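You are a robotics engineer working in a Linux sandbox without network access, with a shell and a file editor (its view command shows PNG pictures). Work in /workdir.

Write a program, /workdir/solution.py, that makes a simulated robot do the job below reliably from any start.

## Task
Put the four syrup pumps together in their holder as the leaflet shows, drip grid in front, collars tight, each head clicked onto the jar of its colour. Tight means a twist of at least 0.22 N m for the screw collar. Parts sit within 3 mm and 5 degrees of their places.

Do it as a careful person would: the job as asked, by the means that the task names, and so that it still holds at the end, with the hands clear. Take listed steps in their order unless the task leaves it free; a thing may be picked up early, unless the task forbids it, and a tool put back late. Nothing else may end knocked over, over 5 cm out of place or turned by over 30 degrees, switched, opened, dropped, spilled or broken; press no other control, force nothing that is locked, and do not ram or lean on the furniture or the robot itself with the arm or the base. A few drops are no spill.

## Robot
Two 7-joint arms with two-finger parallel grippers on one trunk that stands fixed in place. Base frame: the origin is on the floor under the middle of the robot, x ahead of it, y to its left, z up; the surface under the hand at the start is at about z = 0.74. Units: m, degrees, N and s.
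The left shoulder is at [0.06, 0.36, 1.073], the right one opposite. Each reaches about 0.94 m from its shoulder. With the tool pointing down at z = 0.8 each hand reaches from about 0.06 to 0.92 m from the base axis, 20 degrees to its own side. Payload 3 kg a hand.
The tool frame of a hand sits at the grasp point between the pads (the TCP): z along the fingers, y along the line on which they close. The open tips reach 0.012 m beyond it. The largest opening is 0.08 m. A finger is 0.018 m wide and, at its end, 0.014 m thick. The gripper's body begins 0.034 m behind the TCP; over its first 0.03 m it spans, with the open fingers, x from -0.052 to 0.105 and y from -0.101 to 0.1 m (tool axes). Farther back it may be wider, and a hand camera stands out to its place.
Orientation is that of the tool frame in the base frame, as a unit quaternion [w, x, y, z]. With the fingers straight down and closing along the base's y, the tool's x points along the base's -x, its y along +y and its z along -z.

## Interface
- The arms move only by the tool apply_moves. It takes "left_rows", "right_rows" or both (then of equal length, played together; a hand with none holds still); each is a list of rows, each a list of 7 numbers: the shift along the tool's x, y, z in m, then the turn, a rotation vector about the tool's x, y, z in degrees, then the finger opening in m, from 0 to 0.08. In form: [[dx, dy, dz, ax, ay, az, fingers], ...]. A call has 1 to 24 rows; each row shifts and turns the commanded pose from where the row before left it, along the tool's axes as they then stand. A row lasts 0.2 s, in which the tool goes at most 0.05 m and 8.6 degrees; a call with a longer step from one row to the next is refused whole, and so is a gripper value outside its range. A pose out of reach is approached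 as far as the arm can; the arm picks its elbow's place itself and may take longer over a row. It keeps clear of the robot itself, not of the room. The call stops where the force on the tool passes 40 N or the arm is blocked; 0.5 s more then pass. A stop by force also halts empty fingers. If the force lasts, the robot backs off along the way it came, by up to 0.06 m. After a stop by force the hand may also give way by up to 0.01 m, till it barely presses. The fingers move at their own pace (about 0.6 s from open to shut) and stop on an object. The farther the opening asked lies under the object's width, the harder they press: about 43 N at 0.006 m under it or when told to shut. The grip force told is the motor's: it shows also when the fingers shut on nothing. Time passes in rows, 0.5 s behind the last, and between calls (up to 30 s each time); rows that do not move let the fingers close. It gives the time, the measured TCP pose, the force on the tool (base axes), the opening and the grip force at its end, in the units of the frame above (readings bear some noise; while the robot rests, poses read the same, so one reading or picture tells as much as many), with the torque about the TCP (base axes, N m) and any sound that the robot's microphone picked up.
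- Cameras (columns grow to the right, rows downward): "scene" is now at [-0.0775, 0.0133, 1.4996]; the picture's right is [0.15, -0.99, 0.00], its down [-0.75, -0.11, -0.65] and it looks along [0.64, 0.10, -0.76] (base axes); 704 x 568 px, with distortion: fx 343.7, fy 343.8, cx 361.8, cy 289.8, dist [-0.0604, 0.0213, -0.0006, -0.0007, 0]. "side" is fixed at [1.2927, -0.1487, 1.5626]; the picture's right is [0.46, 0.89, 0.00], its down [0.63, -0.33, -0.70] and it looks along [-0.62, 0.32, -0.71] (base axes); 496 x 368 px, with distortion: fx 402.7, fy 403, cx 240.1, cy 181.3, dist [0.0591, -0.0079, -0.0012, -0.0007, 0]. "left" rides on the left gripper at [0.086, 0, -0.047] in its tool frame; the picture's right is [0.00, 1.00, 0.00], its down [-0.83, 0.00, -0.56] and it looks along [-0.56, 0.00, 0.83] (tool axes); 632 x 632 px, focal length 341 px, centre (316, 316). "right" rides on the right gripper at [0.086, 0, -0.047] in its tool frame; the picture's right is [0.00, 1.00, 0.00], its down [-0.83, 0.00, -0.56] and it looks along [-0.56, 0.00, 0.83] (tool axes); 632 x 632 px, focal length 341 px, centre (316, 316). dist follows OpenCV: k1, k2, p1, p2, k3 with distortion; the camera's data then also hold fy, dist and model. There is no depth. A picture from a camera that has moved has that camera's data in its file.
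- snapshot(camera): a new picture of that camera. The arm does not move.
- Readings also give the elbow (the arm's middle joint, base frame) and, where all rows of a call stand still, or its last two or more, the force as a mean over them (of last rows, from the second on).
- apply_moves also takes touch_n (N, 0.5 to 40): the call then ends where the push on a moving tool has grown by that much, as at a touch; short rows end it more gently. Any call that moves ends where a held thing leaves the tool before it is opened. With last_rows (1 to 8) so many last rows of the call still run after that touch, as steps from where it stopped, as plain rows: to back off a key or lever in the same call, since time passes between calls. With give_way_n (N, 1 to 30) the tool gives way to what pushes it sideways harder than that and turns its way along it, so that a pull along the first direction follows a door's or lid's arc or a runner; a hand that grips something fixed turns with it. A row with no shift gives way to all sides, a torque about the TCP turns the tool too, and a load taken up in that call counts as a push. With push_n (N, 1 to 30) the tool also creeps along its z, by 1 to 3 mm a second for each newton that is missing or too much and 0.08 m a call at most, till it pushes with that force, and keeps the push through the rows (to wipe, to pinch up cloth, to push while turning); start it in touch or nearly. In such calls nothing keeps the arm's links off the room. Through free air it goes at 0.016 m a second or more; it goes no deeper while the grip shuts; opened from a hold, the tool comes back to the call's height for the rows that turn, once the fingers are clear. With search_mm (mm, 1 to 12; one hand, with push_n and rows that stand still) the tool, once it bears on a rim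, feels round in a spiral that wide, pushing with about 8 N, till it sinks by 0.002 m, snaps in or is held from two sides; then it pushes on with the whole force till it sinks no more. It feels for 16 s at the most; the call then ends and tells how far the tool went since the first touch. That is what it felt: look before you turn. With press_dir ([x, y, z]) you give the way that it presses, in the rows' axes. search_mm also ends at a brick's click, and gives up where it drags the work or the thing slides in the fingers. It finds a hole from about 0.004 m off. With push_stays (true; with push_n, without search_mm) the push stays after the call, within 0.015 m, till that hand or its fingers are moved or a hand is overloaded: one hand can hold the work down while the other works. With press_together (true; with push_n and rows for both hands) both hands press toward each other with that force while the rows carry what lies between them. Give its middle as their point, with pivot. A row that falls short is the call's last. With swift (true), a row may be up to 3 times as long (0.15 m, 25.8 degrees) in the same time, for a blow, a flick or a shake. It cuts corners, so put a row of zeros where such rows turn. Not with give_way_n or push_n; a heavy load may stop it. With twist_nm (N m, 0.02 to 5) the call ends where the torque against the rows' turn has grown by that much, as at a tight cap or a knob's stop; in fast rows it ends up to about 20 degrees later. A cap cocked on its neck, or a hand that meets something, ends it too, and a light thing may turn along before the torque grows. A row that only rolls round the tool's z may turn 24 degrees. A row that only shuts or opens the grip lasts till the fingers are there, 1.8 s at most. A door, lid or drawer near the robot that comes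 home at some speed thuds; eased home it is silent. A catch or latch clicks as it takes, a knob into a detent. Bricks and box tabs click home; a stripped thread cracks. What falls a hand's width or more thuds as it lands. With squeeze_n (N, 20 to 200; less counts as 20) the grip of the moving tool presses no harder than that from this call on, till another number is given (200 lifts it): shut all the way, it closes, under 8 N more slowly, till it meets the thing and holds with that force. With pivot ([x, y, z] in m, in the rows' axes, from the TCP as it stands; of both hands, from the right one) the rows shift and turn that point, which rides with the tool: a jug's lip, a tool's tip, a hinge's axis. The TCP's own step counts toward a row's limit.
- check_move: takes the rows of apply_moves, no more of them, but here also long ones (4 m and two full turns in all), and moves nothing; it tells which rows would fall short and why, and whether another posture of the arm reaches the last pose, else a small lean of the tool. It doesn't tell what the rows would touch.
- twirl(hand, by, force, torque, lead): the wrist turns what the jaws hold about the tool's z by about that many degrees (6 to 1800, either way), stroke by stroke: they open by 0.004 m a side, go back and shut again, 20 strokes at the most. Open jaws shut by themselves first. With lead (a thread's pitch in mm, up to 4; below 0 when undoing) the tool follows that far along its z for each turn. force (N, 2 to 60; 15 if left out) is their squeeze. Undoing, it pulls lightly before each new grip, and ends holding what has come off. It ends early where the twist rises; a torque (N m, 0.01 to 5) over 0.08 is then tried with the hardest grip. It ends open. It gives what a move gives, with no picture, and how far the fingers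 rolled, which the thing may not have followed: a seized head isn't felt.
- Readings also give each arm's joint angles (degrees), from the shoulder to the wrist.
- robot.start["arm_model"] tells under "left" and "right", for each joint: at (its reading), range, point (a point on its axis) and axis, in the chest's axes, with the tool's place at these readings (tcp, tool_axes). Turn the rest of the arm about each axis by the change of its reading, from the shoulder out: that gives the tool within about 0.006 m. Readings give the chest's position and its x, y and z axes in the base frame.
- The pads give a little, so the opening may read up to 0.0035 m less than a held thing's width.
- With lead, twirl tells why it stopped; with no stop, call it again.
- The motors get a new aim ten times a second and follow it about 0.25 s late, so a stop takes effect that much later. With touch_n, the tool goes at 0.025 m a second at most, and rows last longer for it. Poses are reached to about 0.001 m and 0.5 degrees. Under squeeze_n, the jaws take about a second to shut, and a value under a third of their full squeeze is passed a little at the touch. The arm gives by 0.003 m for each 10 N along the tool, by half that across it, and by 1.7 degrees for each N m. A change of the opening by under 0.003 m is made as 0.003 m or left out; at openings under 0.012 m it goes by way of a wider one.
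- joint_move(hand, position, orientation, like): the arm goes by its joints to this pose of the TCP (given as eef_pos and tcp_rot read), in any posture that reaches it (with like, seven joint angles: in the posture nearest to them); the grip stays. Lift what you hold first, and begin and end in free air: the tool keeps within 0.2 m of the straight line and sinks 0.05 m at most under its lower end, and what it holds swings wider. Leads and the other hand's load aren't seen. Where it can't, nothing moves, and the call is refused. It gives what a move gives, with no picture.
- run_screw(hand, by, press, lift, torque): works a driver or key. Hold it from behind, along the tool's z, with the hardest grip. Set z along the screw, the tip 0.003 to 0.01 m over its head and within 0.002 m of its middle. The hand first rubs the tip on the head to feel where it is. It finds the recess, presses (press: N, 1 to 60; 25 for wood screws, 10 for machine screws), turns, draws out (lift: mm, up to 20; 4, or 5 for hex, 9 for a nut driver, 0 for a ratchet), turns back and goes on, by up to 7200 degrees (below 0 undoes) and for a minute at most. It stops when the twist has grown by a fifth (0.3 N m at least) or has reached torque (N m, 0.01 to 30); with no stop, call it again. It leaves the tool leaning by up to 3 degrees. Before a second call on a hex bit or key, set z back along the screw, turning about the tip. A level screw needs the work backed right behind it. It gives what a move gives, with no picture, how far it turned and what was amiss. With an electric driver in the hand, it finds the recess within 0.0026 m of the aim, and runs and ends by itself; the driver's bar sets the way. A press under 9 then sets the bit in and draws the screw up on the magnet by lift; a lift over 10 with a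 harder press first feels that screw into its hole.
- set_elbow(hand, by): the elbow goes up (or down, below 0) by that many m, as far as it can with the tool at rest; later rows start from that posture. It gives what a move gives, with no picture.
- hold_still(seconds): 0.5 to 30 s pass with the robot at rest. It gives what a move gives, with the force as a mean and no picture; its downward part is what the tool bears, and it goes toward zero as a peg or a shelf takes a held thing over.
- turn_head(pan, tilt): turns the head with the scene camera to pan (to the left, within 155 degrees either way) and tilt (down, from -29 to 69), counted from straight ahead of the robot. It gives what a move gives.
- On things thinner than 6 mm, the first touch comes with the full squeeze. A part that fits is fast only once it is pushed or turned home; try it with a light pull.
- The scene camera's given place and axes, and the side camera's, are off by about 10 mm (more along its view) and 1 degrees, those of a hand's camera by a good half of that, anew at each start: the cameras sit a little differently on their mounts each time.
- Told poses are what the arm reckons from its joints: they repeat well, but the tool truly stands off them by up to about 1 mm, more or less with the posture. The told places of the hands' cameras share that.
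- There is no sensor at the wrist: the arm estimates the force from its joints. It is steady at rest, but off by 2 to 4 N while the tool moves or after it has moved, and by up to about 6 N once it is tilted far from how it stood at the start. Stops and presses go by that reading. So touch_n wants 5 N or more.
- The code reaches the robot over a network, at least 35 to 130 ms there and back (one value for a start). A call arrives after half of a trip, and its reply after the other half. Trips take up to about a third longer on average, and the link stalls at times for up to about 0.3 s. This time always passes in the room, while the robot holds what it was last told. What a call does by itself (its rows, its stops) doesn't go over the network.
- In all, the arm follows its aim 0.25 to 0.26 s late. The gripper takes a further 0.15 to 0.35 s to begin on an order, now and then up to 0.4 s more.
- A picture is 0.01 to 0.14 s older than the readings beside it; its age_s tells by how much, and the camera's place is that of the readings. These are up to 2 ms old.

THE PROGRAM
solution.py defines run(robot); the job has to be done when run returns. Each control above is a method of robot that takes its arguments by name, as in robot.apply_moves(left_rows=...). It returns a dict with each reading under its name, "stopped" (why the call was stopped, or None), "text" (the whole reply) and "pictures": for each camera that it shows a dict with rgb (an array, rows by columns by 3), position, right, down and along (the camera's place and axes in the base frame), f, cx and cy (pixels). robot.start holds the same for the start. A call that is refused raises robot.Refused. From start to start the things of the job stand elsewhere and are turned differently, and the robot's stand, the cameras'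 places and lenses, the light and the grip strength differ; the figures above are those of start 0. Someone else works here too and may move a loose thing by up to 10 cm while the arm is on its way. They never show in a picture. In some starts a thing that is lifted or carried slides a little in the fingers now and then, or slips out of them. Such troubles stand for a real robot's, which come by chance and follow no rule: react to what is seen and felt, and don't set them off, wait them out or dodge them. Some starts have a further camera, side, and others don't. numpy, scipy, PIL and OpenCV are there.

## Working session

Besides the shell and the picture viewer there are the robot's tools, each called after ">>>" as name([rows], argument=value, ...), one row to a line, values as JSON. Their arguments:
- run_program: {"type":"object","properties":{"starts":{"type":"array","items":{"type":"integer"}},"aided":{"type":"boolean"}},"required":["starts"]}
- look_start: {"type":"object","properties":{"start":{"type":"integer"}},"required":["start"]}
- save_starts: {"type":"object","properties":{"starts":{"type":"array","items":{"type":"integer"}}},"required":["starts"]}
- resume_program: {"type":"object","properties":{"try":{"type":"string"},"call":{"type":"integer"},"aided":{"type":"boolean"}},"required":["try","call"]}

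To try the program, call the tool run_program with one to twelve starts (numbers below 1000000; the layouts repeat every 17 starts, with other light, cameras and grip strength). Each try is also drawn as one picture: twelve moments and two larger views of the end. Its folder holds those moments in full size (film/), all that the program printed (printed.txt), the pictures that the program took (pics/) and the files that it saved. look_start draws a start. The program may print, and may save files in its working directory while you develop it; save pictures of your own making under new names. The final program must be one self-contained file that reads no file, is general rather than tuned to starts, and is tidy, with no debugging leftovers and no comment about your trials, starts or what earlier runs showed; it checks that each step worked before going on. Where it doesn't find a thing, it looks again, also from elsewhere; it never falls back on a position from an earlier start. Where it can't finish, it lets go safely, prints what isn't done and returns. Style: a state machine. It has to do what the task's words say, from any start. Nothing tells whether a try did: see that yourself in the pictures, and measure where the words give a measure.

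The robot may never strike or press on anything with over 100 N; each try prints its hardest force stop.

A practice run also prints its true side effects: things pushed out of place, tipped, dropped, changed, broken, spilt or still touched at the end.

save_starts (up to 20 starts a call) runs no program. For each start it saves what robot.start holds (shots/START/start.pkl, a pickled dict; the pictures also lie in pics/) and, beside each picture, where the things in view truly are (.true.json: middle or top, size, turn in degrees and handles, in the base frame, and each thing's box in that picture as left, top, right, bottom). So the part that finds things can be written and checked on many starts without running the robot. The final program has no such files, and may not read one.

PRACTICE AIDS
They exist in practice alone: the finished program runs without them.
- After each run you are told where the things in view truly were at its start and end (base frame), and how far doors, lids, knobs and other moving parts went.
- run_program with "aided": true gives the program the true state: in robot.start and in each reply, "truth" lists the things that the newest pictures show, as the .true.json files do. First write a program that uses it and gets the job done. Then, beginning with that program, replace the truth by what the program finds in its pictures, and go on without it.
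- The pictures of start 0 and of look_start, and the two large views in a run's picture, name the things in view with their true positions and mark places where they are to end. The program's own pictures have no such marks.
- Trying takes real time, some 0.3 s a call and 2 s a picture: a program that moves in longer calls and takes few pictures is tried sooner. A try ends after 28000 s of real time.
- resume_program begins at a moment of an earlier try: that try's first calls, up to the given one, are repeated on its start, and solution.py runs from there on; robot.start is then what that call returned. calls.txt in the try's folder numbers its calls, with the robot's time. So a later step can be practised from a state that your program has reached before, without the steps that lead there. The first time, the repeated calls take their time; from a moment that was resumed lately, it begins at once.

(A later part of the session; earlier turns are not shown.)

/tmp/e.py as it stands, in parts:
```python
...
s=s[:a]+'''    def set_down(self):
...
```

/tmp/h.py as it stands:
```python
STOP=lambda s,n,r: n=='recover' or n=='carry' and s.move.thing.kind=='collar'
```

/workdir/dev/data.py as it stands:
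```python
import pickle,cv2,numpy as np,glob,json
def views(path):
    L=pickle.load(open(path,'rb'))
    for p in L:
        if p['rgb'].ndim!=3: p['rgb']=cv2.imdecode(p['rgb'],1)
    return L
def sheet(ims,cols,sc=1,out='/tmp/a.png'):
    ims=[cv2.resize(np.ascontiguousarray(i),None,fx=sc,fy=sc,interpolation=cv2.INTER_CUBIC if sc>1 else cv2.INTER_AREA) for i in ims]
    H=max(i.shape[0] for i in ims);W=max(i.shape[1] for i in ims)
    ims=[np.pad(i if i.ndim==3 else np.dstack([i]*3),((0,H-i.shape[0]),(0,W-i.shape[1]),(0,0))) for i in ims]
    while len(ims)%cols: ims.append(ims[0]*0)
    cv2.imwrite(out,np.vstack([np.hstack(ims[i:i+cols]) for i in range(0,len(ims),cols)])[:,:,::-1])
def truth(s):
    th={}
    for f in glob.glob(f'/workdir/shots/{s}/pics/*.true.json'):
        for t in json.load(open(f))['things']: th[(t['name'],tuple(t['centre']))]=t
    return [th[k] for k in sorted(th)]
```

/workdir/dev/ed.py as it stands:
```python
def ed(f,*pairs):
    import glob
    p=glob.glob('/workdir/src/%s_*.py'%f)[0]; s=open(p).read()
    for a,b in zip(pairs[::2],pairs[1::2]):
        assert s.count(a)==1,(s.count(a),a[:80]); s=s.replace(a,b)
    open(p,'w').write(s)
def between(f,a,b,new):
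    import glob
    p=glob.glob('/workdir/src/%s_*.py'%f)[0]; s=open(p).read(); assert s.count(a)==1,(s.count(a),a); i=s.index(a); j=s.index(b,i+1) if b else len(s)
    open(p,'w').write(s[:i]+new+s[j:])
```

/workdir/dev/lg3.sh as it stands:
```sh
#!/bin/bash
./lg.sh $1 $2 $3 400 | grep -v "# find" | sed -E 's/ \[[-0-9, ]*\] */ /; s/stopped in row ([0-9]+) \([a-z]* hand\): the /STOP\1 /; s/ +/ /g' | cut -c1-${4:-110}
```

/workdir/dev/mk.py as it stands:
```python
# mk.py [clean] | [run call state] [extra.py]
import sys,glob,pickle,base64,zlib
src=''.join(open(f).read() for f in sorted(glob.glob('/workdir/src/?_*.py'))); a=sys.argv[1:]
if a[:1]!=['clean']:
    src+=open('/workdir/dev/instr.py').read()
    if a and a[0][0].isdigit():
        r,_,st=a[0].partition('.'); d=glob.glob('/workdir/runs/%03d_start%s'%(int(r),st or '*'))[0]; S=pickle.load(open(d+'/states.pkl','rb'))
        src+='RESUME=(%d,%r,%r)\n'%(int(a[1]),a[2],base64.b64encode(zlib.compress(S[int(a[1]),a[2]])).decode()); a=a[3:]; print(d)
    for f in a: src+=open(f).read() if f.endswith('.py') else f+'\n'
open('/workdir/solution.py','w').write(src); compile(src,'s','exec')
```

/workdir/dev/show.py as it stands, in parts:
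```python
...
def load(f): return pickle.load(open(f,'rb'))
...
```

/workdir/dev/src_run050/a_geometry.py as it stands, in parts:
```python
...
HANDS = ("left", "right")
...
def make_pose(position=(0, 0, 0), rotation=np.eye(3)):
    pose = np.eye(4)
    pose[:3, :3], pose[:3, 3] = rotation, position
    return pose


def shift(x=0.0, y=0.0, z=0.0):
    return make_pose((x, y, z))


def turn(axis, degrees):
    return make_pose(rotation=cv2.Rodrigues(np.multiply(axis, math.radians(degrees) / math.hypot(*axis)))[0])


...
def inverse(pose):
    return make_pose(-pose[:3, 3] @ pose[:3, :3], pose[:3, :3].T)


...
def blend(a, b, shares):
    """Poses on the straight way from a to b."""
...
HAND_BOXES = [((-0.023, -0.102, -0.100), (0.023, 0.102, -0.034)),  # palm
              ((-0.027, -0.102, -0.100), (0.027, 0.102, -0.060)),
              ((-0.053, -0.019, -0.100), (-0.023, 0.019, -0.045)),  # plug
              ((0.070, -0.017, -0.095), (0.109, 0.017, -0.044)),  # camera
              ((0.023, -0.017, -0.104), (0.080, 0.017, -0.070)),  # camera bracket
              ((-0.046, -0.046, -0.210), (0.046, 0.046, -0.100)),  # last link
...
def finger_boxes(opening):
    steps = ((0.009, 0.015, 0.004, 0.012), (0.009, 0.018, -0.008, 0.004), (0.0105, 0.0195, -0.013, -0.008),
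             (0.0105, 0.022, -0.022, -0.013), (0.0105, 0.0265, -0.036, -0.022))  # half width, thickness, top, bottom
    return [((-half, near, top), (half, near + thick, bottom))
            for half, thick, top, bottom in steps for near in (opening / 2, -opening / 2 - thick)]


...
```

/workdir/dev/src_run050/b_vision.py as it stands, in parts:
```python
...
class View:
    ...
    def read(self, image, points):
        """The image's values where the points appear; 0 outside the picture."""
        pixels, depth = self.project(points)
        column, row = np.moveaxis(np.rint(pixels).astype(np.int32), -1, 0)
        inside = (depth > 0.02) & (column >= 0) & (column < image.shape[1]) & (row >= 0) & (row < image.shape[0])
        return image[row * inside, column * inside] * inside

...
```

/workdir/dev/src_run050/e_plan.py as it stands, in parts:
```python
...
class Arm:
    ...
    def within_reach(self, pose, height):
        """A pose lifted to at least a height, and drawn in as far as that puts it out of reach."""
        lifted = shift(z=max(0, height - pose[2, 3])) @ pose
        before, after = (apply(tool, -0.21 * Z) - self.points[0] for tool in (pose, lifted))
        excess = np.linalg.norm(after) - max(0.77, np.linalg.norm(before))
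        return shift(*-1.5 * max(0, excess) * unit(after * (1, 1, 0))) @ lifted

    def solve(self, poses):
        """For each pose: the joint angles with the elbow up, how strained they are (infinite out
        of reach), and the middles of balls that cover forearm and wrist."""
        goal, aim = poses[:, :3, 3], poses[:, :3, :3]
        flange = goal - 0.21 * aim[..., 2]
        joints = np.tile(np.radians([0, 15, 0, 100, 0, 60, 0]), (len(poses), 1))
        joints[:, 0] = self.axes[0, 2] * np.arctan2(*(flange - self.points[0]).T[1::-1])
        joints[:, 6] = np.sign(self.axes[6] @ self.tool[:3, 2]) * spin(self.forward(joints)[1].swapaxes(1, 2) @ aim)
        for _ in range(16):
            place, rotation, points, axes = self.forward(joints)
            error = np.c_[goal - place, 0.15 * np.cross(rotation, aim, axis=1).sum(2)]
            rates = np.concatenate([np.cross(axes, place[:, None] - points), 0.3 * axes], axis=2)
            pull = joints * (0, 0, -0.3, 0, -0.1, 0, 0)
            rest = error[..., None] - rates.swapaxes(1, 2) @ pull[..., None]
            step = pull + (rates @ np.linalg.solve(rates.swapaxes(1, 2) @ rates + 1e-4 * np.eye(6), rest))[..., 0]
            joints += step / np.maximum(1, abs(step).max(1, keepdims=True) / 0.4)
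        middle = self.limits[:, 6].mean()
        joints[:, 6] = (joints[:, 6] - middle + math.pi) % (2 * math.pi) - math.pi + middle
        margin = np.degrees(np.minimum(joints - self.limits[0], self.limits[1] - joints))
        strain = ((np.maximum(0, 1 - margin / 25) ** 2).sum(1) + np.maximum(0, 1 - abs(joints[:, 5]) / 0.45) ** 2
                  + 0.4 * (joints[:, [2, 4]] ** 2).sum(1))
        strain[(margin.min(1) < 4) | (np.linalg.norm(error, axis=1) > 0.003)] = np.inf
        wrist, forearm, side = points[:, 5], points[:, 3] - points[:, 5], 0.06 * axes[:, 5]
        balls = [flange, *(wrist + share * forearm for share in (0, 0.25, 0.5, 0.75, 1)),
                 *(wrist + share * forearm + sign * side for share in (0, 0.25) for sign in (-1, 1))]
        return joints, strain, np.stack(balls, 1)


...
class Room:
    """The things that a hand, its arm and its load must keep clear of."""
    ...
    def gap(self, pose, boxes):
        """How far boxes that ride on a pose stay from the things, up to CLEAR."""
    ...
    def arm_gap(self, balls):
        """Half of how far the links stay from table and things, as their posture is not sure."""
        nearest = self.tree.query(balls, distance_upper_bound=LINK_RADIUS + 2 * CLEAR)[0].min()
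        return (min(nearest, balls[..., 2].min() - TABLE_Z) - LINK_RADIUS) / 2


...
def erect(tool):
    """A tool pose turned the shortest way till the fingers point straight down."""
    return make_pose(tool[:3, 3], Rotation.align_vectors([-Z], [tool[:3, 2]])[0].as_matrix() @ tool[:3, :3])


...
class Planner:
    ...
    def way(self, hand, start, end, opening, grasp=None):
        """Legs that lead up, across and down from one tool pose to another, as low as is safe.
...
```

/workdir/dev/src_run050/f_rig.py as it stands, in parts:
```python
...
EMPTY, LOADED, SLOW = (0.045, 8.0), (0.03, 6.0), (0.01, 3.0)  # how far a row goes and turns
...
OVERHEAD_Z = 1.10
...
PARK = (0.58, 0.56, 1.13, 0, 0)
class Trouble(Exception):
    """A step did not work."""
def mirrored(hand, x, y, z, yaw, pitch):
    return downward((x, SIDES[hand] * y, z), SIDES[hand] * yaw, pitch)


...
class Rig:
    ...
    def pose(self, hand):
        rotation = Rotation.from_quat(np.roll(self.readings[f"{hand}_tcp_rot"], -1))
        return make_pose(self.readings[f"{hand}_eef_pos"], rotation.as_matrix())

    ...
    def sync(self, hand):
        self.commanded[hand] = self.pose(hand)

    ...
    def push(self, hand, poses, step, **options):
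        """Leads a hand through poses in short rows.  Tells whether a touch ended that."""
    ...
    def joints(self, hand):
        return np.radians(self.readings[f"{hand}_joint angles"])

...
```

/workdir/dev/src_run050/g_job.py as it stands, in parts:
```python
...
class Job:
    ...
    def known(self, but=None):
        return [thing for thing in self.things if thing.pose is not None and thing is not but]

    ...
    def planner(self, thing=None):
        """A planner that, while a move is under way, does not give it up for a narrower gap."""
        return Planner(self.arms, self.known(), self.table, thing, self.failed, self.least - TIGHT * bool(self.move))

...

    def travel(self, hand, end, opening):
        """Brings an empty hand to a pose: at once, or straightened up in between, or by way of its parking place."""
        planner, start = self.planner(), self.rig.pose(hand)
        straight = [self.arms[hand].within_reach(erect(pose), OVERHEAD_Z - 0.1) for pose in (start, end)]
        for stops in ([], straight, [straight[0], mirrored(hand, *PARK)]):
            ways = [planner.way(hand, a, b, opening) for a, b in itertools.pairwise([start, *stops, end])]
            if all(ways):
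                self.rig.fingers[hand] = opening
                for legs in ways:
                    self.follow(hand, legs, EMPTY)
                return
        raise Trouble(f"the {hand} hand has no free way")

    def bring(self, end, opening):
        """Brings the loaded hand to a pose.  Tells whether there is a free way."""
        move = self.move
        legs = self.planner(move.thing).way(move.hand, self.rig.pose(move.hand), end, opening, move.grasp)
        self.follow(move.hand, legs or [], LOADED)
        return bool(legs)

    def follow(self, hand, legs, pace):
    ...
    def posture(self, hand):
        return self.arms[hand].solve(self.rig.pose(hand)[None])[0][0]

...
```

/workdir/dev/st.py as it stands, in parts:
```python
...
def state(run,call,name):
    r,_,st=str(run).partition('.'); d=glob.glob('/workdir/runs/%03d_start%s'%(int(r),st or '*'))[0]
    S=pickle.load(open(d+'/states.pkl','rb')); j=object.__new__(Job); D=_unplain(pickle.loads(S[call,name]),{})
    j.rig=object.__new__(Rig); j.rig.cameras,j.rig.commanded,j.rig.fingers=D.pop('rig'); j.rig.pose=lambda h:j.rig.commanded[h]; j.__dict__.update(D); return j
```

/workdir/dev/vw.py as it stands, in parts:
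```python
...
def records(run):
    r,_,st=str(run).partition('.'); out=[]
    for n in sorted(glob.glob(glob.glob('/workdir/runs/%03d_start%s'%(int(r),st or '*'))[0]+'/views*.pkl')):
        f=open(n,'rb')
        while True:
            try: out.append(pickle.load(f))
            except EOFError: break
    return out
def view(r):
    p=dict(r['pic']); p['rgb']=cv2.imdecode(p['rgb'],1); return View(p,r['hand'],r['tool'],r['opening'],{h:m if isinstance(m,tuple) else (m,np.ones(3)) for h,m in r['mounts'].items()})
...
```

```bash
cd /workdir/dev; ./lg3.sh 51.98 305 333 200 | head -50; cat st.py | head -30; cat ../runs/050_start98/pics/370_left.json | head -c 900; sed -n '/^def erect/,/^def stances/p' ../src/e_plan.py | head -60; sed -n '/^class Planner/,/^    def way/p' ../src/e_plan.py
```

```text
306 # sight body q0.97 n158 [ 0.8 0.4 -0.9] [ 0.1 -0.4 -0.1] 
307 apply l 24 T8 [0.424, -0.1824, 0.7964] [-0.1, 1.3, 2.8] 0.0257 
308 apply l 2 T8 [0.4238, -0.183, 0.7893] [-0.4, 0.9, 2.7] 0.0257 
310 # sight body q0.97 n54 [ 0.9 0.3 -1. ] [0.1 1.3 0.4] 
311 apply l 8 T8 [0.4242, -0.1832, 0.7593] [0.6, 0.7, 2.0] 0.0257 
312 apply l 1 [0.4242, -0.1835, 0.7596] [0.7, -0.5, 1.3] 0.0112 
313 apply l 5 [0.4249, -0.1841, 0.7894] [0.1, 1.7, -0.7] 0.0112 
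315 # check_load body q0.95 n10 [-0. 0. -0.1] [-0. 0.1 0. ] 
315 # check_load body q0.94 n10 [ 0. 0. -0.2] [-0. 0.1 0. ] 
315 CARRY t552 left body
316 apply l 4 [0.4249, -0.1847, 0.8633] [-0.7, 0.6, 0.3] 0.0112 
317 apply l 19 [0.5644, -0.0705, 0.9279] [1.2, -0.4, 0.9] 0.0112 
318 apply l 19 [0.7051, 0.0437, 0.9932] [0.1, 0.5, 1.3] 0.0112 
318 AIM t563 left body
319 apply l 2 [0.7046, 0.045, 0.9917] [0.6, 1.1, 2.1] 0.0112 
321 # check_load body q1.00 n10 [-1. -0. 0.] [-0. 0.7 0. ] 
321 # check_load body q1.00 n10 [-1.1 -0. 0. ] [-0. 0.6 0. ] 
321 # aim yellow jar q0.86 n7 [-0.2 -0. 0. ] [0. 0. 0.] 
321 FIT t565 left body
322 apply l 24 T6 [0.7063, 0.045, 0.9248] [1.1, 0.7, 3.4] 0.0112 
323 apply l 9 T6 [0.7075, 0.0455, 0.8979] [1.2, 0.9, 2.7] 0.0112 
324 apply l 13 T7 [0.7046, 0.0447, 0.8833] [0.3, 1.4, 9.2] 0.0112 
324 RELEASE t576 left body
325 apply l 1 [0.7046, 0.0446, 0.8833] [1.4, 0.8, 2.9] 0.0353 
326 apply l 9 [0.7049, 0.0452, 0.9505] [1.4, 1.2, 1.0] 0.0353 
328 # sits body q1.00 n48 [-1. -0.5 -0.5] [ 0.2 -0.4 -0.1] 
328 CHOOSE t581
328 plan PICK right collar [ 0.617 -0.301 0.764] lean0 c0.0 [ 0. 0. 24.] skew0 purple c0.7 cpu9
328 PICK t581 right collar
329 apply l 14 [0.6432, 0.3024, 1.0407] [2.1, -1.2, 1.5] 0.0353 
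330 apply l 14 [0.5813, 0.5602, 1.1302] [0.6, -0.5, 0.6] 0.0353 
331 apply r 10 [0.6167, -0.3003, 0.89] [-1.1, -2.1, 1.9] 0.0581 
333 # sight collar q0.86 n152 [0.6 0.1 0. ] [0. 0. 0.] 
from vw import *
_s=open('/workdir/dev/instr.py').read(); exec(_s[_s.index('def _unplain'):_s.index('for _s in State')])
np.set_printoptions(precision=4,suppress=True,linewidth=170)
def state(run,call,name):
    r,_,st=str(run).partition('.'); d=glob.glob('/workdir/runs/%03d_start%s'%(int(r),st or '*'))[0]
    S=pickle.load(open(d+'/states.pkl','rb')); j=object.__new__(Job); D=_unplain(pickle.loads(S[call,name]),{})
    j.rig=object.__new__(Rig); j.rig.cameras,j.rig.commanded,j.rig.fingers=D.pop('rig'); j.rig.pose=lambda h:j.rig.commanded[h]; j.__dict__.update(D); return j
{"position": [0.7071, 0.0451, 1.0472], "right": [-0.003, -1.0, -0.0003], "down": [-0.9029, 0.0029, -0.4298], "along": [0.4298, -0.001, -0.9029], "f": 340.6, "cx": 316.0, "cy": 316.0, "age_s": 0.024}def erect(tool):
    """A tool pose turned the shortest way till the fingers point straight down."""
    return make_pose(tool[:3, 3], Rotation.align_vectors([-Z], [tool[:3, 2]])[0].as_matrix() @ tool[:3, :3])


def hover(tool):
    return shift(z=max(LOOK_Z - tool[2, 3], 0.07) - 0.03) @ raised(tool, 0.03)


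def arc(a, b, long_way):
    """Poses from a to b, turning about the vertical the short or the long way round."""
    yaw = math.degrees(spin(b[:3, :3] @ a[:3, :3].T))
    yaw -= long_way * math.copysign(360, yaw)
    shares = np.linspace(0, 1, 2 + int(max(distance(a, b) / 0.02, max(abs(yaw), angle(a, b)) / 6)))
    poses = blend(a, make_pose(b[:3, 3], (turn(Z, -yaw) @ b)[:3, :3]), shares)
    poses[:, :3, :3] = Rotation.from_rotvec(np.outer(shares * math.radians(yaw), Z)).as_matrix() @ poses[:, :3, :3]
    return poses


# ---------------------------------------------------------------- grasps and seats

SYMMETRY = {"grid": 180, "jar": 90, "body": 15, "collar": 15, "head": 360}  # turns about z that change nothing
SEAT_Z = {"grid": FLOOR, "jar": FLOOR, "body": 0.093, "collar": 0.101, "head": 0.140}  # a collar's while loose
AIM_RISE = {"grid": 0.045, "jar": 0.045, "body": 0.108, "collar": 0.068, "head": 0.030}  # where a part is still clear
GRID_DROP = 0.0185  # the holder's block keeps the fingers from going lower


@dataclass(eq=False)
class Grasp:
    pose: np.ndarray  # the tool's, in the frame of the held thing
    width: float
    cost: float
    fitting: bool = True  # whether it can bring the part into its seat
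    slack: float = 0.014  # how much wider the fingers open
    swing: np.ndarray = field(default_factory=make_pose)  # how the thing turns as the fingers shut on it askew

    @property
    def opening(self):
        return self.width + self.slack


def body_grasps():
    """Across stem, chamber or tube, or lengthwise on the rim of the flange."""
    sites = ((0.051, 0.0114, 0.0, (0, 0.003)), (0.055, 0.0114, 0.5, (0, 0.003)),
             (-0.001, 0.022, 0.0, (0.002, 0.004, 0.007)), (-0.009, 0.022, 0.2, (0.002, 0.004, 0.007)),
             (-0.04, 0.008, 1.5, (0.004, 0.007)))
    for (along, width, cost, backs), pitch in itertools.product(sites, range(-150, 151, 15)):
        for back in backs:
            pose = downward((0, 0, along), 0, pitch) @ shift(z=-back)
            yield Grasp(pose, width, cost + 120 * back, along > 0 and abs(pitch) < 91)
    for side in (90, -90):
        yield Grasp(shift(0.024, 0, 0.0165) @ turn(Y, -90) @ turn(Z, side), 0.003, 1.2, False)


# Where the fingers can pinch a lying pump body: width, cost, their turn from crosswise, and the
# ranges of the place along it, the tool's stand-off and side step, its pitch, roll and skew, and
# the fingers' slack.
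PINCH_SITES = [(width, cost, side + flip, np.array([along, back, aside, pitch, (-55, 55), (-35, 35), (0.008, 0.034)]).T)
               for width, cost, side, along, back, aside, pitch in (
                   (0.0114, 0.3, 0, (0.043, 0.058), (0, 0.008), (0, 0), (-60, 60)),
class Planner:
    """Finds moves among the things as they stand now; one of them is the thing to work on."""

    def __init__(self, arms, things, table, thing=None, failed=(), least=TIGHT):
        self.arms, self.table, self.thing, self.failed, self.least = arms, table, thing, failed, least
        self.room = Room([other for other in things if other is not thing])
        self.whole = Room(things)

    def rank(self, moves, most, leeway=0.0):
        """The best of the moves that the arms reach and have room for, or lack only the leeway."""
        able, least = [], self.least - leeway
        for hand, arm in self.arms.items():
            own = [move for move in moves if move.hand == hand and arm.might_reach(move.poses[0])]
            if own:
                _, strain, balls = arm.solve(np.array([pose for move in own for pose in move.poses]))
                ends = np.cumsum([len(move.poses) for move in own])[:-1]
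                for move, strains, links in zip(own, np.split(strain, ends), np.split(balls, ends)):
                    tool = move.poses[0]
                    cost = move.cost + strains.max() + 1.5 * (1 + tool[2, 2]) + 3 * abs(tool[2, 1])
                    cost += sum(1.5 for other in self.failed if other.hand == hand
                                and distance(other.poses[0], tool) < 0.012 and angle(other.poses[0], tool) < 25)
                    able.append((cost, move, links))
        found = []
        for cost, move, links in sorted(able, key=lambda entry: entry[0]):
            if len(found) >= most and cost > found[most - 1].cost or math.isinf(cost):
                break
            boxes = HAND_BOXES + finger_boxes(move.opening)
            tips = height_of(move.poses[0], boxes)
            gap = min(CLEAR if tips >= TIGHT else tips, height_of(move.poses[0], HAND_BOXES), self.room.arm_gap(links))
            for pose in move.poses:
                gap = min(gap, self.room.gap(pose, boxes)) if gap >= least else gap
            if gap >= least:
                cost += 0.005 / max(gap, TIGHT) - 0.005 / CLEAR + 1000 * max(0, TIGHT - gap)
                bisect.insort(found, replace(move, cost=cost), key=cost_of)
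        return found[:most]

    def takes(self, pose, choice):
        """The moves that take the thing with one of these grasps, where it has this pose."""
        pose, moves = squared(self.thing, pose), []
        for grasp in choice:
            tool = pose @ grasp.swing @ grasp.pose
            if tool[2, 2] < -0.4 and abs(tool[2, 1]) < (0.72 if self.thing.kind == "jar" else 0.4):
                poses = [tool, raised(tool, 0.03), hover(tool)]
                moves += [Move(hand, poses, grasp.opening, grasp.cost, self.thing, grasp) for hand in HANDS]
        return moves

    def holds(self, pose, fitting):
        tumbled = not fitting and self.thing.kind in ON_TOP and lean(pose) > 20
        choice = [grasp for grasp in grasps(self.thing.name, tumbled) if grasp.fitting or not fitting]
        return self.rank(self.takes(pose, choice), 600)

    def pinches(self):
        """Holds on a pump body in a tight place, bred from random ones."""
        pose, chance, found = squared(self.thing, self.thing.pose), np.random.default_rng(len(self.failed)), []
        for *site, (low, high) in PINCH_SITES:
            genes, best = chance.uniform(0, 1, (900, len(low))), []
            for spread in (0.12, 0.1, 0.07, 0.05, 0.04, 0.03, 0.02, 0):
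                tried = {pinch(*site, *(low + gene * (high - low))): gene for gene in genes}
                best = self.rank([move for move in self.takes(pose, tried)
                                  if self.arms[move.hand].might_reach(move.poses[0])
                                  and spares("body", move.grasp.swing @ move.grasp.pose, move.opening - 0.006)
                                  and spares("body", move.grasp.pose, move.opening - 0.003)
                                  and self.room.gap(pose @ move.grasp.swing, boxes_of(self.thing)) > -0.001], 5, 0.04)
                genes = [np.clip(tried[move.grasp] + spread * bool(k) * chance.normal(size=len(low)), 0, 1)
                         for move in best for k in range(20)]
            found += self.takes(pose, [move.grasp for move in best])
        return self.rank(found, 40)

    def placings(self, holds, targets):
        """The moves that bring the held thing to one of the targets, pairs of seat and pose."""
        kind, moves = self.thing.kind, []
        turns = np.array([turn(Z, yaw) for yaw in range(0, 360, SYMMETRY[kind])])
        for hold, (seat, pose) in itertools.product(holds, targets):
            tools, opening = pose @ turns @ hold.grasp.pose, hold.grasp.width + 0.01
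            for target in pose @ turns[(tools[:, 2, 2] < 0.1) & (abs(tools[:, 2, 1]) < 0.2)]:
                slant = np.eye(4) if seat else slant_for(self.thing, target, hold.grasp)
                tool = target @ slant @ hold.grasp.pose
                drop = max(GRID_DROP * (seat == "tray"), 0.0025 - height_of(tool, HAND_BOXES + finger_boxes(opening)))
                turning = abs(spin(tool[:3, :3] @ hold.poses[0][:3, :3].T))
                cost = hold.cost + 0.1 * turning + 0.5 * distance(tool, hold.poses[0]) + 200 * drop * (seat is None)
                move = replace(hold, target=target, seat=seat, opening=opening, cost=cost, drop=drop, slant=slant)
                move.poses = [shift(z=drop) @ tool, move.aim]
                if seat and kind == "jar":
                    move.poses.append(corner_first(move.target, move.grasp)[3] @ move.grasp.pose)
                moves += [move] * bool(seat or drop < 0.012)
        return self.rank(moves, 4)

    def way(self, hand, start, end, opening, grasp=None):
```

```bash
cd /workdir/dev; cat > /tmp/t2.py <<'E'
from st import *
import json
j=state('51.98',328,'pick'); r=[r for r in records('51.98') if r['call']==328][0]; v=view(r)
mount=inverse(r['tool'])@v.told
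p=json.load(open('/workdir/runs/050_start98/pics/370_left.json'))
cam=make_pose(p['position'],Rotation.from_matrix(np.array([p['right'],p['down'],p['along']]).T).as_matrix())
tool=cam@inverse(mount); print(tool,r['tool'],sep='\n')
pl=j.planner(); arm=j.arms['left']; end=mirrored('left',*PARK); print('least',pl.least)
for nm,s in(('fail',tool),('ok',r['tool'])):
    q,st_,b=arm.solve(s[None]); print(nm,np.degrees(q).round(),st_,'armgap',pl.whole.arm_gap(b),'gap',pl.whole.gap(s,HAND_BOXES+finger_boxes(0.035)))
    print([ (t.name,round(Room([t]).arm_gap(b),4)) for t in j.known() if Room([t]).arm_gap(b)<0.01])
    print(' way',pl.way('left',s,end,0.035) is not None)
print(np.degrees(arm.limits))
for n in ('leaflet',): print([t.pose for t in j.things if t.name==n])
E
PYTHONPATH=.:$PYTHONPATH python /tmp/t2.py
```

```text
[[ 0.5023 -0.0025  0.8647  0.7046]
 [-0.0027 -1.     -0.0013  0.0459]
 [ 0.8647 -0.0017 -0.5023  0.9494]
 [ 0.      0.      0.      1.    ]]
[[ 0.5015  0.0007  0.8652  0.7049]
 [ 0.0027 -1.     -0.0007  0.0452]
 [ 0.8652  0.0027 -0.5015  0.9507]
 [ 0.      0.      0.      1.    ]]
least 0.0
fail [[ 84.  59. -70. 115. -33. -18. -90.]] [0.9837] armgap 0.10407523175593217 gap 0.012
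[]
 way False
ok [[  43.   29.  -19.  105. -113.   19.  -44.]] [1.6564] armgap 0.12800508894759446 gap 0.012
[]
 way True
[[-164.  -99. -164.   29. -164.  -33. -209.]
 [ 164.   99.  164.  174.  164.  179.  119.]]
[array([[-0.9969, -0.079 ,  0.    ,  0.8854],
       [ 0.079 , -0.9969,  0.    ,  0.0375],
       [ 0.    ,  0.    ,  1.    ,  0.74  ],
       [ 0.    ,  0.    ,  0.    ,  1.    ]])]
```

```bash
cd /workdir/dev; cat > /tmp/e.py <<'E'
p='/workdir/src/g_job.py'; s=open(p).read()
a=s.index('    def travel(self, hand, end, opening):'); b=s.index('    def bring(self, end, opening):')
s=s[:a]+'''    def route(self, hand, end, opening):
        """Ways for an empty hand to a pose: at once, or straightened up in between, or past its parking place."""
        planner, start = self.planner(), self.rig.pose(hand)
        straight = [self.arms[hand].within_reach(erect(pose), OVERHEAD_Z - 0.1) for pose in (start, end)]
        for stops in ([], straight, [straight[0], mirrored(hand, *PARK)]):
            ways = [planner.way(hand, a, b, opening) for a, b in itertools.pairwise([start, *stops, end])]
            if all(ways):
                return ways
        return None

    def travel(self, hand, end, opening):
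        """Brings an empty hand to a pose.  Where no way leads there, it first rises by feel and straightens up."""
        ways = self.route(hand, end, opening)
        if not ways:
            self.rig.sync(hand)
            lifted = self.arms[hand].within_reach(self.rig.pose(hand), OVERHEAD_Z - 0.05)
            self.rig.push(hand, [lifted, erect(lifted)], 0.005, touch_n=15)
            ways = self.route(hand, end, opening)
        if not ways:
            raise Trouble(f"the {hand} hand has no free way")
        self.rig.fingers[hand] = opening
        for legs in ways:
            self.follow(hand, legs, EMPTY)

'''+s[b:]
open(p,'w').write(s)
E
python /tmp/e.py; awk 'length>120' ../src/*.py; python unused.py; python mk.py && python smoke.py | tail -1; python mk.py 51.98 328 pick /tmp/h.py; grep -l "no free way" ../runs/0[34]*/printed.txt | head
```

```text
unused: []
undefined: set()

/workdir/runs/051_start98
../runs/032_start25/printed.txt
../runs/032_start32/printed.txt
```

```bash
cd /workdir/dev; python mk.py; python smoke.py 2>&1 | tail -6 | cut -c1-200; python mk.py 51.98 328 pick /tmp/h.py
```

```text
pick: the body is no longer where it was
smoke ok
37   plan PICK right body [ 0.838 -0.002  0.778] lean22 c2.1 [ 6. -0. -6.] skew0 None c2.6 cpu2
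43 !!! TROUBLE the body is no longer where it was

/workdir/runs/051_start98
```

>>> resume_program(try="runs/050_start98", call=328)

```text
start 98: the program ran to its end; ended at 612 s after 16 calls; force stops 0; side effects: sirope collar3 is still touched; picture: runs/052_start98/film.png
truly, at the start (base frame, m): drip grid middle [0.795, -0.01, 0.75], turned -95.0 degrees; strawberry syrup jar middle [0.845, 0.302, 0.792], turned -58.0 degrees; pump body middle [0.482, -0.179, 0.752], turned -84.0 degrees; pineapple syrup jar middle [0.715, 0.254, 0.792], turned 174.0 degrees; pump body middle [0.707, -0.228, 0.752], turned 99.0 degrees; mint syrup jar middle [0.723, 0.439, 0.792], turned -117.0 degrees; pump body middle [0.578, -0.462, 0.752], turned -12.0 degrees; grape syrup jar middle [0.749, 0.352, 0.792], turned -93.0 degrees; pump body middle [0.9, -0.297, 0.753], turned 25.0 degrees; screw collar middle [0.603, -0.219, 0.749], turned -7.0 degrees; red pump head middle [0.513, 0.309, 0.754], turned -85.0 degrees; screw collar middle [0.532, -0.334, 0.749], turned -84.0 degrees; yellow pump head middle [0.509, 0.445, 0.754], turned -58.0 degrees; screw collar middle [0.618, -0.3, 0.749], turned 158.0 degrees; green pump head middle [0.604, 0.246, 0.754], turned -101.0 degrees; screw collar middle [0.648, -0.453, 0.749], turned -101.0 degrees
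truly, at the end (base frame, m): drip grid middle [0.634, 0.001, 0.754], turned -90.0 degrees; strawberry syrup jar middle [0.705, 0.136, 0.796], turned -90.0 degrees; pump body middle [0.704, 0.045, 0.825], turned 101.0 degrees; pineapple syrup jar middle [0.705, 0.046, 0.796], turned 180.0 degrees; pump body middle [0.705, 0.136, 0.825], turned 4.0 degrees; mint syrup jar middle [0.705, -0.044, 0.796], turned 180.0 degrees; pump body middle [0.705, -0.043, 0.825], turned 4.0 degrees; grape syrup jar middle [0.704, -0.134, 0.796], turned -90.0 degrees; pump body middle [0.705, -0.135, 0.825], turned 101.0 degrees; screw collar middle [0.603, -0.219, 0.749], turned -7.0 degrees; red pump head middle [0.513, 0.309, 0.754], turned -85.0 degrees; screw collar middle [0.532, -0.334, 0.749], turned -84.0 degrees; yellow pump head middle [0.509, 0.445, 0.754], turned -58.0 degrees; screw collar middle [0.704, -0.134, 0.919], turned 158.0 degrees; green pump head middle [0.604, 0.246, 0.754], turned -101.0 degrees; screw collar middle [0.648, -0.453, 0.749], turned -101.0 degrees
dev stop
Not done: collar not fitted, collar not fitted, collar not fitted, collar not fitted, red head not fitted, yellow head not fitted, green head not fitted, purple head not fitted
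calls 344 t 612 real 32 cpu 2
```

```bash
cd /workdir/dev; head -12 ../runs/052_start98/log.txt | cut -c1-170
```

```text
328 PICK t583 right collar
329     apply l 14  [0.6425, 0.3031, 1.0401] [1.6, -0.6, 1.2] 0.0353 [-10, 13, 26, 108, -36, 72, -59]
330     apply l 14  [0.581, 0.56, 1.1312] [1.2, -1.8, -0.8] 0.0353 [-28, 0, 7, 110, 0, 70, -21]
331     apply r 10  [0.6166, -0.3003, 0.8905] [-1.4, -1.7, 3.4] 0.0581 [5, 17, 1, 125, -1, 38, 22]
333   # sight collar q0.82 n152 [0.2 0.  0. ] [0. 0. 0.] 
334     apply r 24 T8 [0.616, -0.3007, 0.7964] [-1.4, -1.0, 2.8] 0.0581 [5, 29, 1, 124, -1, 27, 22]
335     apply r 1 T8 [0.6161, -0.3007, 0.7931] [-0.1, -0.5, 2.5] 0.0581 [5, 30, 1, 124, -1, 27, 22]
337   # sight collar q0.87 n154 [0.4 0.2 0. ] [0. 0. 0.] 
338     apply r 8 T8 [0.6176, -0.2998, 0.7644] [-0.3, 0.7, 1.4] 0.0581 [5, 34, 1, 123, -1, 24, 22]
339     apply r 1  [0.6178, -0.2999, 0.7643] [-0.3, 0.7, 1.2] 0.0429 [5, 34, 1, 123, -1, 24, 22]
340     apply r 5  [0.6174, -0.3001, 0.794] [-0.6, -1.2, 2.5] 0.0429 [5, 30, 1, 124, -1, 26, 22]
342   # check_load collar q0.75 n106 [ 0.  -0.1 -0.3] [-0.1 -0.2 -0. ] 
```

```bash
cd /workdir/dev; cat > /tmp/t3.py <<'E'
from st import *
from multiprocessing import Pool
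def one(d):
    S=pickle.load(open(d+'/states.pkl','rb')); run='%d.%s'%(int(d.split('/')[-1][:3]),d.split('start')[-1]); out=[]; n=0; stuck=[]
    for (c,name) in S:
        if name!='choose': continue
        j=state(run,c,name)
        if j.holder.pose is None: continue
        j.move=None; pl=j.planner()
        for h in HANDS:
            p=j.rig.pose(h)
            if p[2,3]>1.04: continue
            n+=1; arm=j.arms[h]; l=arm.within_reach(p,OVERHEAD_Z-0.05); bx=HAND_BOXES+finger_boxes(j.rig.fingers[h])
            path=[*blend(p,l,np.linspace(0,1,12)),*blend(l,erect(l),np.linspace(0,1,8))]
            g=min(pl.whole.gap(q,bx) for q in path)
            if g<0.004: out.append((run,c,h,round(float(g),4)))
            e=erect(l); j.rig.commanded[h]=e
            if not j.route(h,mirrored(h,*PARK),j.rig.fingers[h]): stuck.append((run,c,h,e[:3,3].round(2).tolist()))
            j.rig.commanded[h]=p
    return n,out,stuck
if __name__=='__main__':
    R=Pool(4).map(one,sorted(glob.glob('/workdir/runs/04[78]_start*')))
    print(sum(r[0] for r in R),'close',[o for r in R for o in r[1]],'\nstill stuck',[o for r in R for o in r[2]])
E
time PYTHONPATH=.:$PYTHONPATH python /tmp/t3.py | cut -c1-2500
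cat > /tmp/h2.py <<'E'
def HOOK(j):
    def none(*a): del j.route
    j.route=none
STOP=lambda s,n,r: n=='pick'
E
python mk.py 51.98 328 pick /tmp/h2.py
```

```text
707 close [] 
still stuck [('47.70', 333, 'right', [0.66, 0.19, 1.05]), ('47.71', 349, 'right', [0.65, 0.19, 1.05]), ('47.71', 522, 'right', [0.65, 0.19, 1.05]), ('47.73', 395, 'right', [0.66, 0.2, 1.05]), ('47.74', 312, 'right', [0.66, 0.24, 1.05]), ('47.74', 487, 'right', [0.63, 0.22, 1.05]), ('47.75', 192, 'right', [0.78, -0.02, 1.05]), ('47.75', 383, 'right', [0.65, 0.18, 1.05]), ('47.75', 513, 'right', [0.65, 0.18, 1.05]), ('47.76', 79, 'left', [0.85, 0.42, 1.05]), ('47.77', 458, 'right', [0.66, 0.2, 1.05]), ('47.77', 643, 'right', [0.64, 0.27, 1.05]), ('47.78', 332, 'right', [0.65, 0.2, 1.05]), ('47.79', 298, 'right', [0.65, 0.18, 1.05]), ('47.80', 289, 'right', [0.65, 0.28, 1.05]), ('48.82', 324, 'left', [0.65, -0.18, 1.05]), ('48.85', 272, 'right', [0.76, 0.14, 1.05]), ('48.85', 324, 'right', [0.76, 0.06, 1.05]), ('48.85', 349, 'right', [0.76, -0.04, 1.05]), ('48.87', 267, 'right', [0.65, 0.18, 1.05]), ('48.88', 489, 'right', [0.66, 0.19, 1.05]), ('48.90', 341, 'right', [0.65, 0.2, 1.05]), ('48.90', 367, 'right', [0.65, 0.29, 1.05]), ('48.91', 521, 'right', [0.64, 0.22, 1.05]), ('48.92', 564, 'right', [0.65, 0.18, 1.05]), ('48.93', 79, 'left', [0.85, 0.42, 1.05])]
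/workdir/runs/051_start98
real	0m38.729s
user	1m1.788s
sys	0m0.622s
```

```bash
cd /workdir/dev; cat > /tmp/e.py <<'E'
from ed import *
ed('g','''            self.rig.push(hand, [lifted, erect(lifted)], 0.005, touch_n=15)
''','''            inward = shift(*(mirrored(hand, *PARK) - lifted)[:3, 3] / 3)
            self.rig.push(hand, [lifted, inward @ erect(lifted)], 0.005, touch_n=15)
''')
E
PYTHONPATH=.:$PYTHONPATH python /tmp/e.py; sed -i 's/path=\[/E_=shift(*(mirrored(h,*PARK)-l)[:3,3]\/3)@erect(l); path=[/; s/\*blend(l,erect(l)/*blend(l,E_/; s/e=erect(l);/e=E_;/' /tmp/t3.py; head -8 off.py; PYTHONPATH=.:$PYTHONPATH python /tmp/t3.py | cut -c1-1500; python mk.py; python smoke.py 2>&1 | grep "smoke ok"; python mk.py 51.98 328 pick /tmp/h2.py
```

```text
import sys,glob,pickle,time,json,importlib,os
sys.path.insert(0,'/workdir/dev')
import numpy as np, cv2
from data import views as rawviews, sheet, truth
src=''.join(open(f).read() for f in sorted(glob.glob('/workdir/src/?_*.py')))
open('/workdir/dev/sol.py','w').write(src)
from sol import *
import sol
707 close [] 
still stuck [('48.88', 113, 'right', [0.51, -0.1, 1.08]), ('48.89', 510, 'right', [0.63, -0.19, 1.08])]
smoke ok
/workdir/runs/051_start98
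```

```bash
cd /workdir/dev; cat > /tmp/t4.py <<'E'
from st import *
for run,c in(('48.88',113),('48.89',510)):
    j=state(run,c,'choose'); j.move=None; h='right'; arm=j.arms[h]
    for k in range(6):
        p=j.rig.pose(h); q,s,_=arm.solve(p[None]); print(run,k,p[:3,3].round(2),np.degrees(q).round(),s,bool(j.route(h,mirrored(h,*PARK),0.05)))
        l=arm.within_reach(p,OVERHEAD_Z-0.05); j.rig.commanded[h]=shift(*(mirrored(h,*PARK)-l)[:3,3]/3)@erect(l)
E
PYTHONPATH=.:$PYTHONPATH python /tmp/t4.py
```

```text
48.88 0 [0.48 0.13 0.89] [[  54.   28.   -2.  108.  -10.   42. -181.]] [0.0133] True
48.88 1 [ 0.51 -0.1   1.08] [[  30.   -5.    0.  123.   -0.   61. -209.]] [inf] False
48.88 2 [ 0.53 -0.25  1.09] [[ 13. -12.   0. 128.  -0.  63. 133.]] [inf] False
48.88 3 [ 0.55 -0.35  1.11] [[  1. -12.   0. 126.  -0.  65. 121.]] [inf] False
48.88 4 [ 0.56 -0.42  1.11] [[ -7.  -9.   0. 123.  -0.  67. 113.]] [0.5939] True
48.88 5 [ 0.57 -0.47  1.12] [[-12.  -7.   0. 119.  -0.  68. 108.]] [0.3295] True
48.89 0 [ 0.65 -0.01  0.97] [[  31.   31.   -0.   90.   -0.   59. -199.]] [0.3517] True
48.89 1 [ 0.63 -0.19  1.08] [[  17.    8.   -0.  108.   -0.   64. -213.]] [inf] False
48.89 2 [ 0.61 -0.31  1.09] [[  5.   0.   0. 115.  -0.  65. 135.]] [inf] False
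48.89 3 [ 0.6  -0.4   1.11] [[ -4.  -2.   0. 116.  -0.  66. 126.]] [inf] False
48.89 4 [ 0.59 -0.45  1.11] [[-10.  -3.   0. 115.  -0.  67. 121.]] [inf] False
48.89 5 [ 0.59 -0.49  1.12] [[-13.  -2.   0. 114.  -0.  68. 117.]] [inf] False
```

>>> resume_program(try="runs/050_start98", call=328)

```text
start 98: the program ran to its end; ended at 622 s after 18 calls; force stops 0; side effects: sirope collar3 is still touched; picture: runs/053_start98/film.png
truly, at the start (base frame, m): drip grid middle [0.795, -0.01, 0.75], turned -95.0 degrees; strawberry syrup jar middle [0.845, 0.302, 0.792], turned -58.0 degrees; pump body middle [0.482, -0.179, 0.752], turned -84.0 degrees; pineapple syrup jar middle [0.715, 0.254, 0.792], turned 174.0 degrees; pump body middle [0.707, -0.228, 0.752], turned 99.0 degrees; mint syrup jar middle [0.723, 0.439, 0.792], turned -117.0 degrees; pump body middle [0.578, -0.462, 0.752], turned -12.0 degrees; grape syrup jar middle [0.749, 0.352, 0.792], turned -93.0 degrees; pump body middle [0.9, -0.297, 0.753], turned 25.0 degrees; screw collar middle [0.603, -0.219, 0.749], turned -7.0 degrees; red pump head middle [0.513, 0.309, 0.754], turned -85.0 degrees; screw collar middle [0.532, -0.334, 0.749], turned -84.0 degrees; yellow pump head middle [0.509, 0.445, 0.754], turned -58.0 degrees; screw collar middle [0.618, -0.3, 0.749], turned 158.0 degrees; green pump head middle [0.604, 0.246, 0.754], turned -101.0 degrees; screw collar middle [0.648, -0.453, 0.749], turned -101.0 degrees
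truly, at the end (base frame, m): drip grid middle [0.634, 0.001, 0.754], turned -90.0 degrees; strawberry syrup jar middle [0.705, 0.136, 0.796], turned -90.0 degrees; pump body middle [0.704, 0.045, 0.825], turned 101.0 degrees; pineapple syrup jar middle [0.705, 0.046, 0.796], turned 180.0 degrees; pump body middle [0.705, 0.136, 0.825], turned 4.0 degrees; mint syrup jar middle [0.705, -0.044, 0.796], turned 180.0 degrees; pump body middle [0.705, -0.043, 0.825], turned 4.0 degrees; grape syrup jar middle [0.704, -0.134, 0.796], turned -90.0 degrees; pump body middle [0.705, -0.135, 0.825], turned 101.0 degrees; screw collar middle [0.603, -0.219, 0.749], turned -7.0 degrees; red pump head middle [0.513, 0.309, 0.754], turned -85.0 degrees; screw collar middle [0.532, -0.334, 0.749], turned -84.0 degrees; yellow pump head middle [0.509, 0.445, 0.754], turned -58.0 degrees; screw collar middle [0.617, -0.3, 0.779], turned 158.0 degrees; green pump head middle [0.604, 0.246, 0.754], turned -101.0 degrees; screw collar middle [0.648, -0.453, 0.749], turned -101.0 degrees
dev stop
Not done: collar not fitted, collar not fitted, collar not fitted, collar not fitted, red head not fitted, yellow head not fitted, green head not fitted, purple head not fitted
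calls 346 t 622 real 33 cpu 1
```

```bash
cd /workdir/dev; head -7 ../runs/053_start98/log.txt | cut -c1-200; cat > /tmp/e.py <<'E'
from ed import *
ed('g','''        """Brings an empty hand to a pose.  Where no way leads there, it first rises by feel and straightens up."""
        ways = self.route(hand, end, opening)
        if not ways:
            self.rig.sync(hand)
            lifted = self.arms[hand].within_reach(self.rig.pose(hand), OVERHEAD_Z - 0.05)
            inward = shift(*(mirrored(hand, *PARK) - lifted)[:3, 3] / 3)
            self.rig.push(hand, [lifted, inward @ erect(lifted)], 0.005, touch_n=15)
''','''        """Brings an empty hand to a pose, if need be from an easier posture."""
        ways = self.route(hand, end, opening)
        if not ways:
            self.rise(hand)
''','''    def bring(self, end, opening):
''','''    def rise(self, hand):
        """Lifts a hand above everything by feel, then straightens it, unwinds its wrist and draws it in."""
        arm = self.arms[hand]
        self.rig.sync(hand)
        lifted = arm.within_reach(self.rig.pose(hand), OVERHEAD_Z - 0.05)
        inward = shift(*(mirrored(hand, *PARK) - lifted)[:3, 3] / 3)
        self.rig.push(hand, [lifted, inward @ arm.unwound(erect(lifted), self.rig.joints(hand))], 0.005, touch_n=15)

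    def bring(self, end, opening):
''')
ed('e','''    def solve(self, poses):
''','''    def unwound(self, pose, joints):
        """A tool pose rolled till the last joint is halfway back to the middle of its range."""
        roll = math.degrees(self.limits[:, 6].mean() - joints[6]) / 2
        return pose @ turn(Z, np.sign(self.axes[6] @ self.tool[:3, 2]) * roll)

    def solve(self, poses):
''')
E
PYTHONPATH=.:$PYTHONPATH python /tmp/e.py; awk 'length>120' ../src/*.py; python unused.py; sed -i 's/@erect(l); path/@arm.unwound(erect(l),arm.solve(p[None])[0][0]); path/' /tmp/t3.py; PYTHONPATH=.:$PYTHONPATH python /tmp/t3.py | cut -c1-1500; python mk.py; python smoke.py 2>&1 | grep "smoke ok"; sed -i "s/n=='pick'/n=='click'/" /tmp/h2.py; python mk.py 48.89 510 click /tmp/h2.py
```

```text
328 PICK t583 right collar
329     apply l 24 T15 [0.701, 0.0599, 1.0524] [2.5, 0.7, 0.6] 0.0353 [-2, 19, 29, 110, -94, 26, -78]
330     apply l 24 T15 [0.673, 0.175, 1.0699] [1.1, -0.9, 1.8] 0.0353 [-26, 13, 46, 111, -19, 47, -150]
331     apply l 9 T15 [0.6625, 0.2183, 1.0771] [1.1, -0.2, 1.5] 0.0353 [-30, 17, 49, 102, -14, 67, -158]
332     apply l 13  [0.6215, 0.3905, 1.1036] [-0.2, -0.3, 1.3] 0.0353 [-38, 1, 35, 112, -1, 66, -93]
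333     apply l 13  [0.58, 0.5612, 1.1303] [0.9, -0.3, -0.4] 0.0353 [-45, 0, 24, 110, 0, 70, -22]
334     joint l 0  [0.5801, 0.5611, 1.1301] [0.7, -0.3, -0.2] 0.0353 [-45, 0, 24, 110, 0, 70, -22]
unused: []
undefined: set()
707 close [] 
still stuck []
smoke ok
/workdir/runs/048_start89
```

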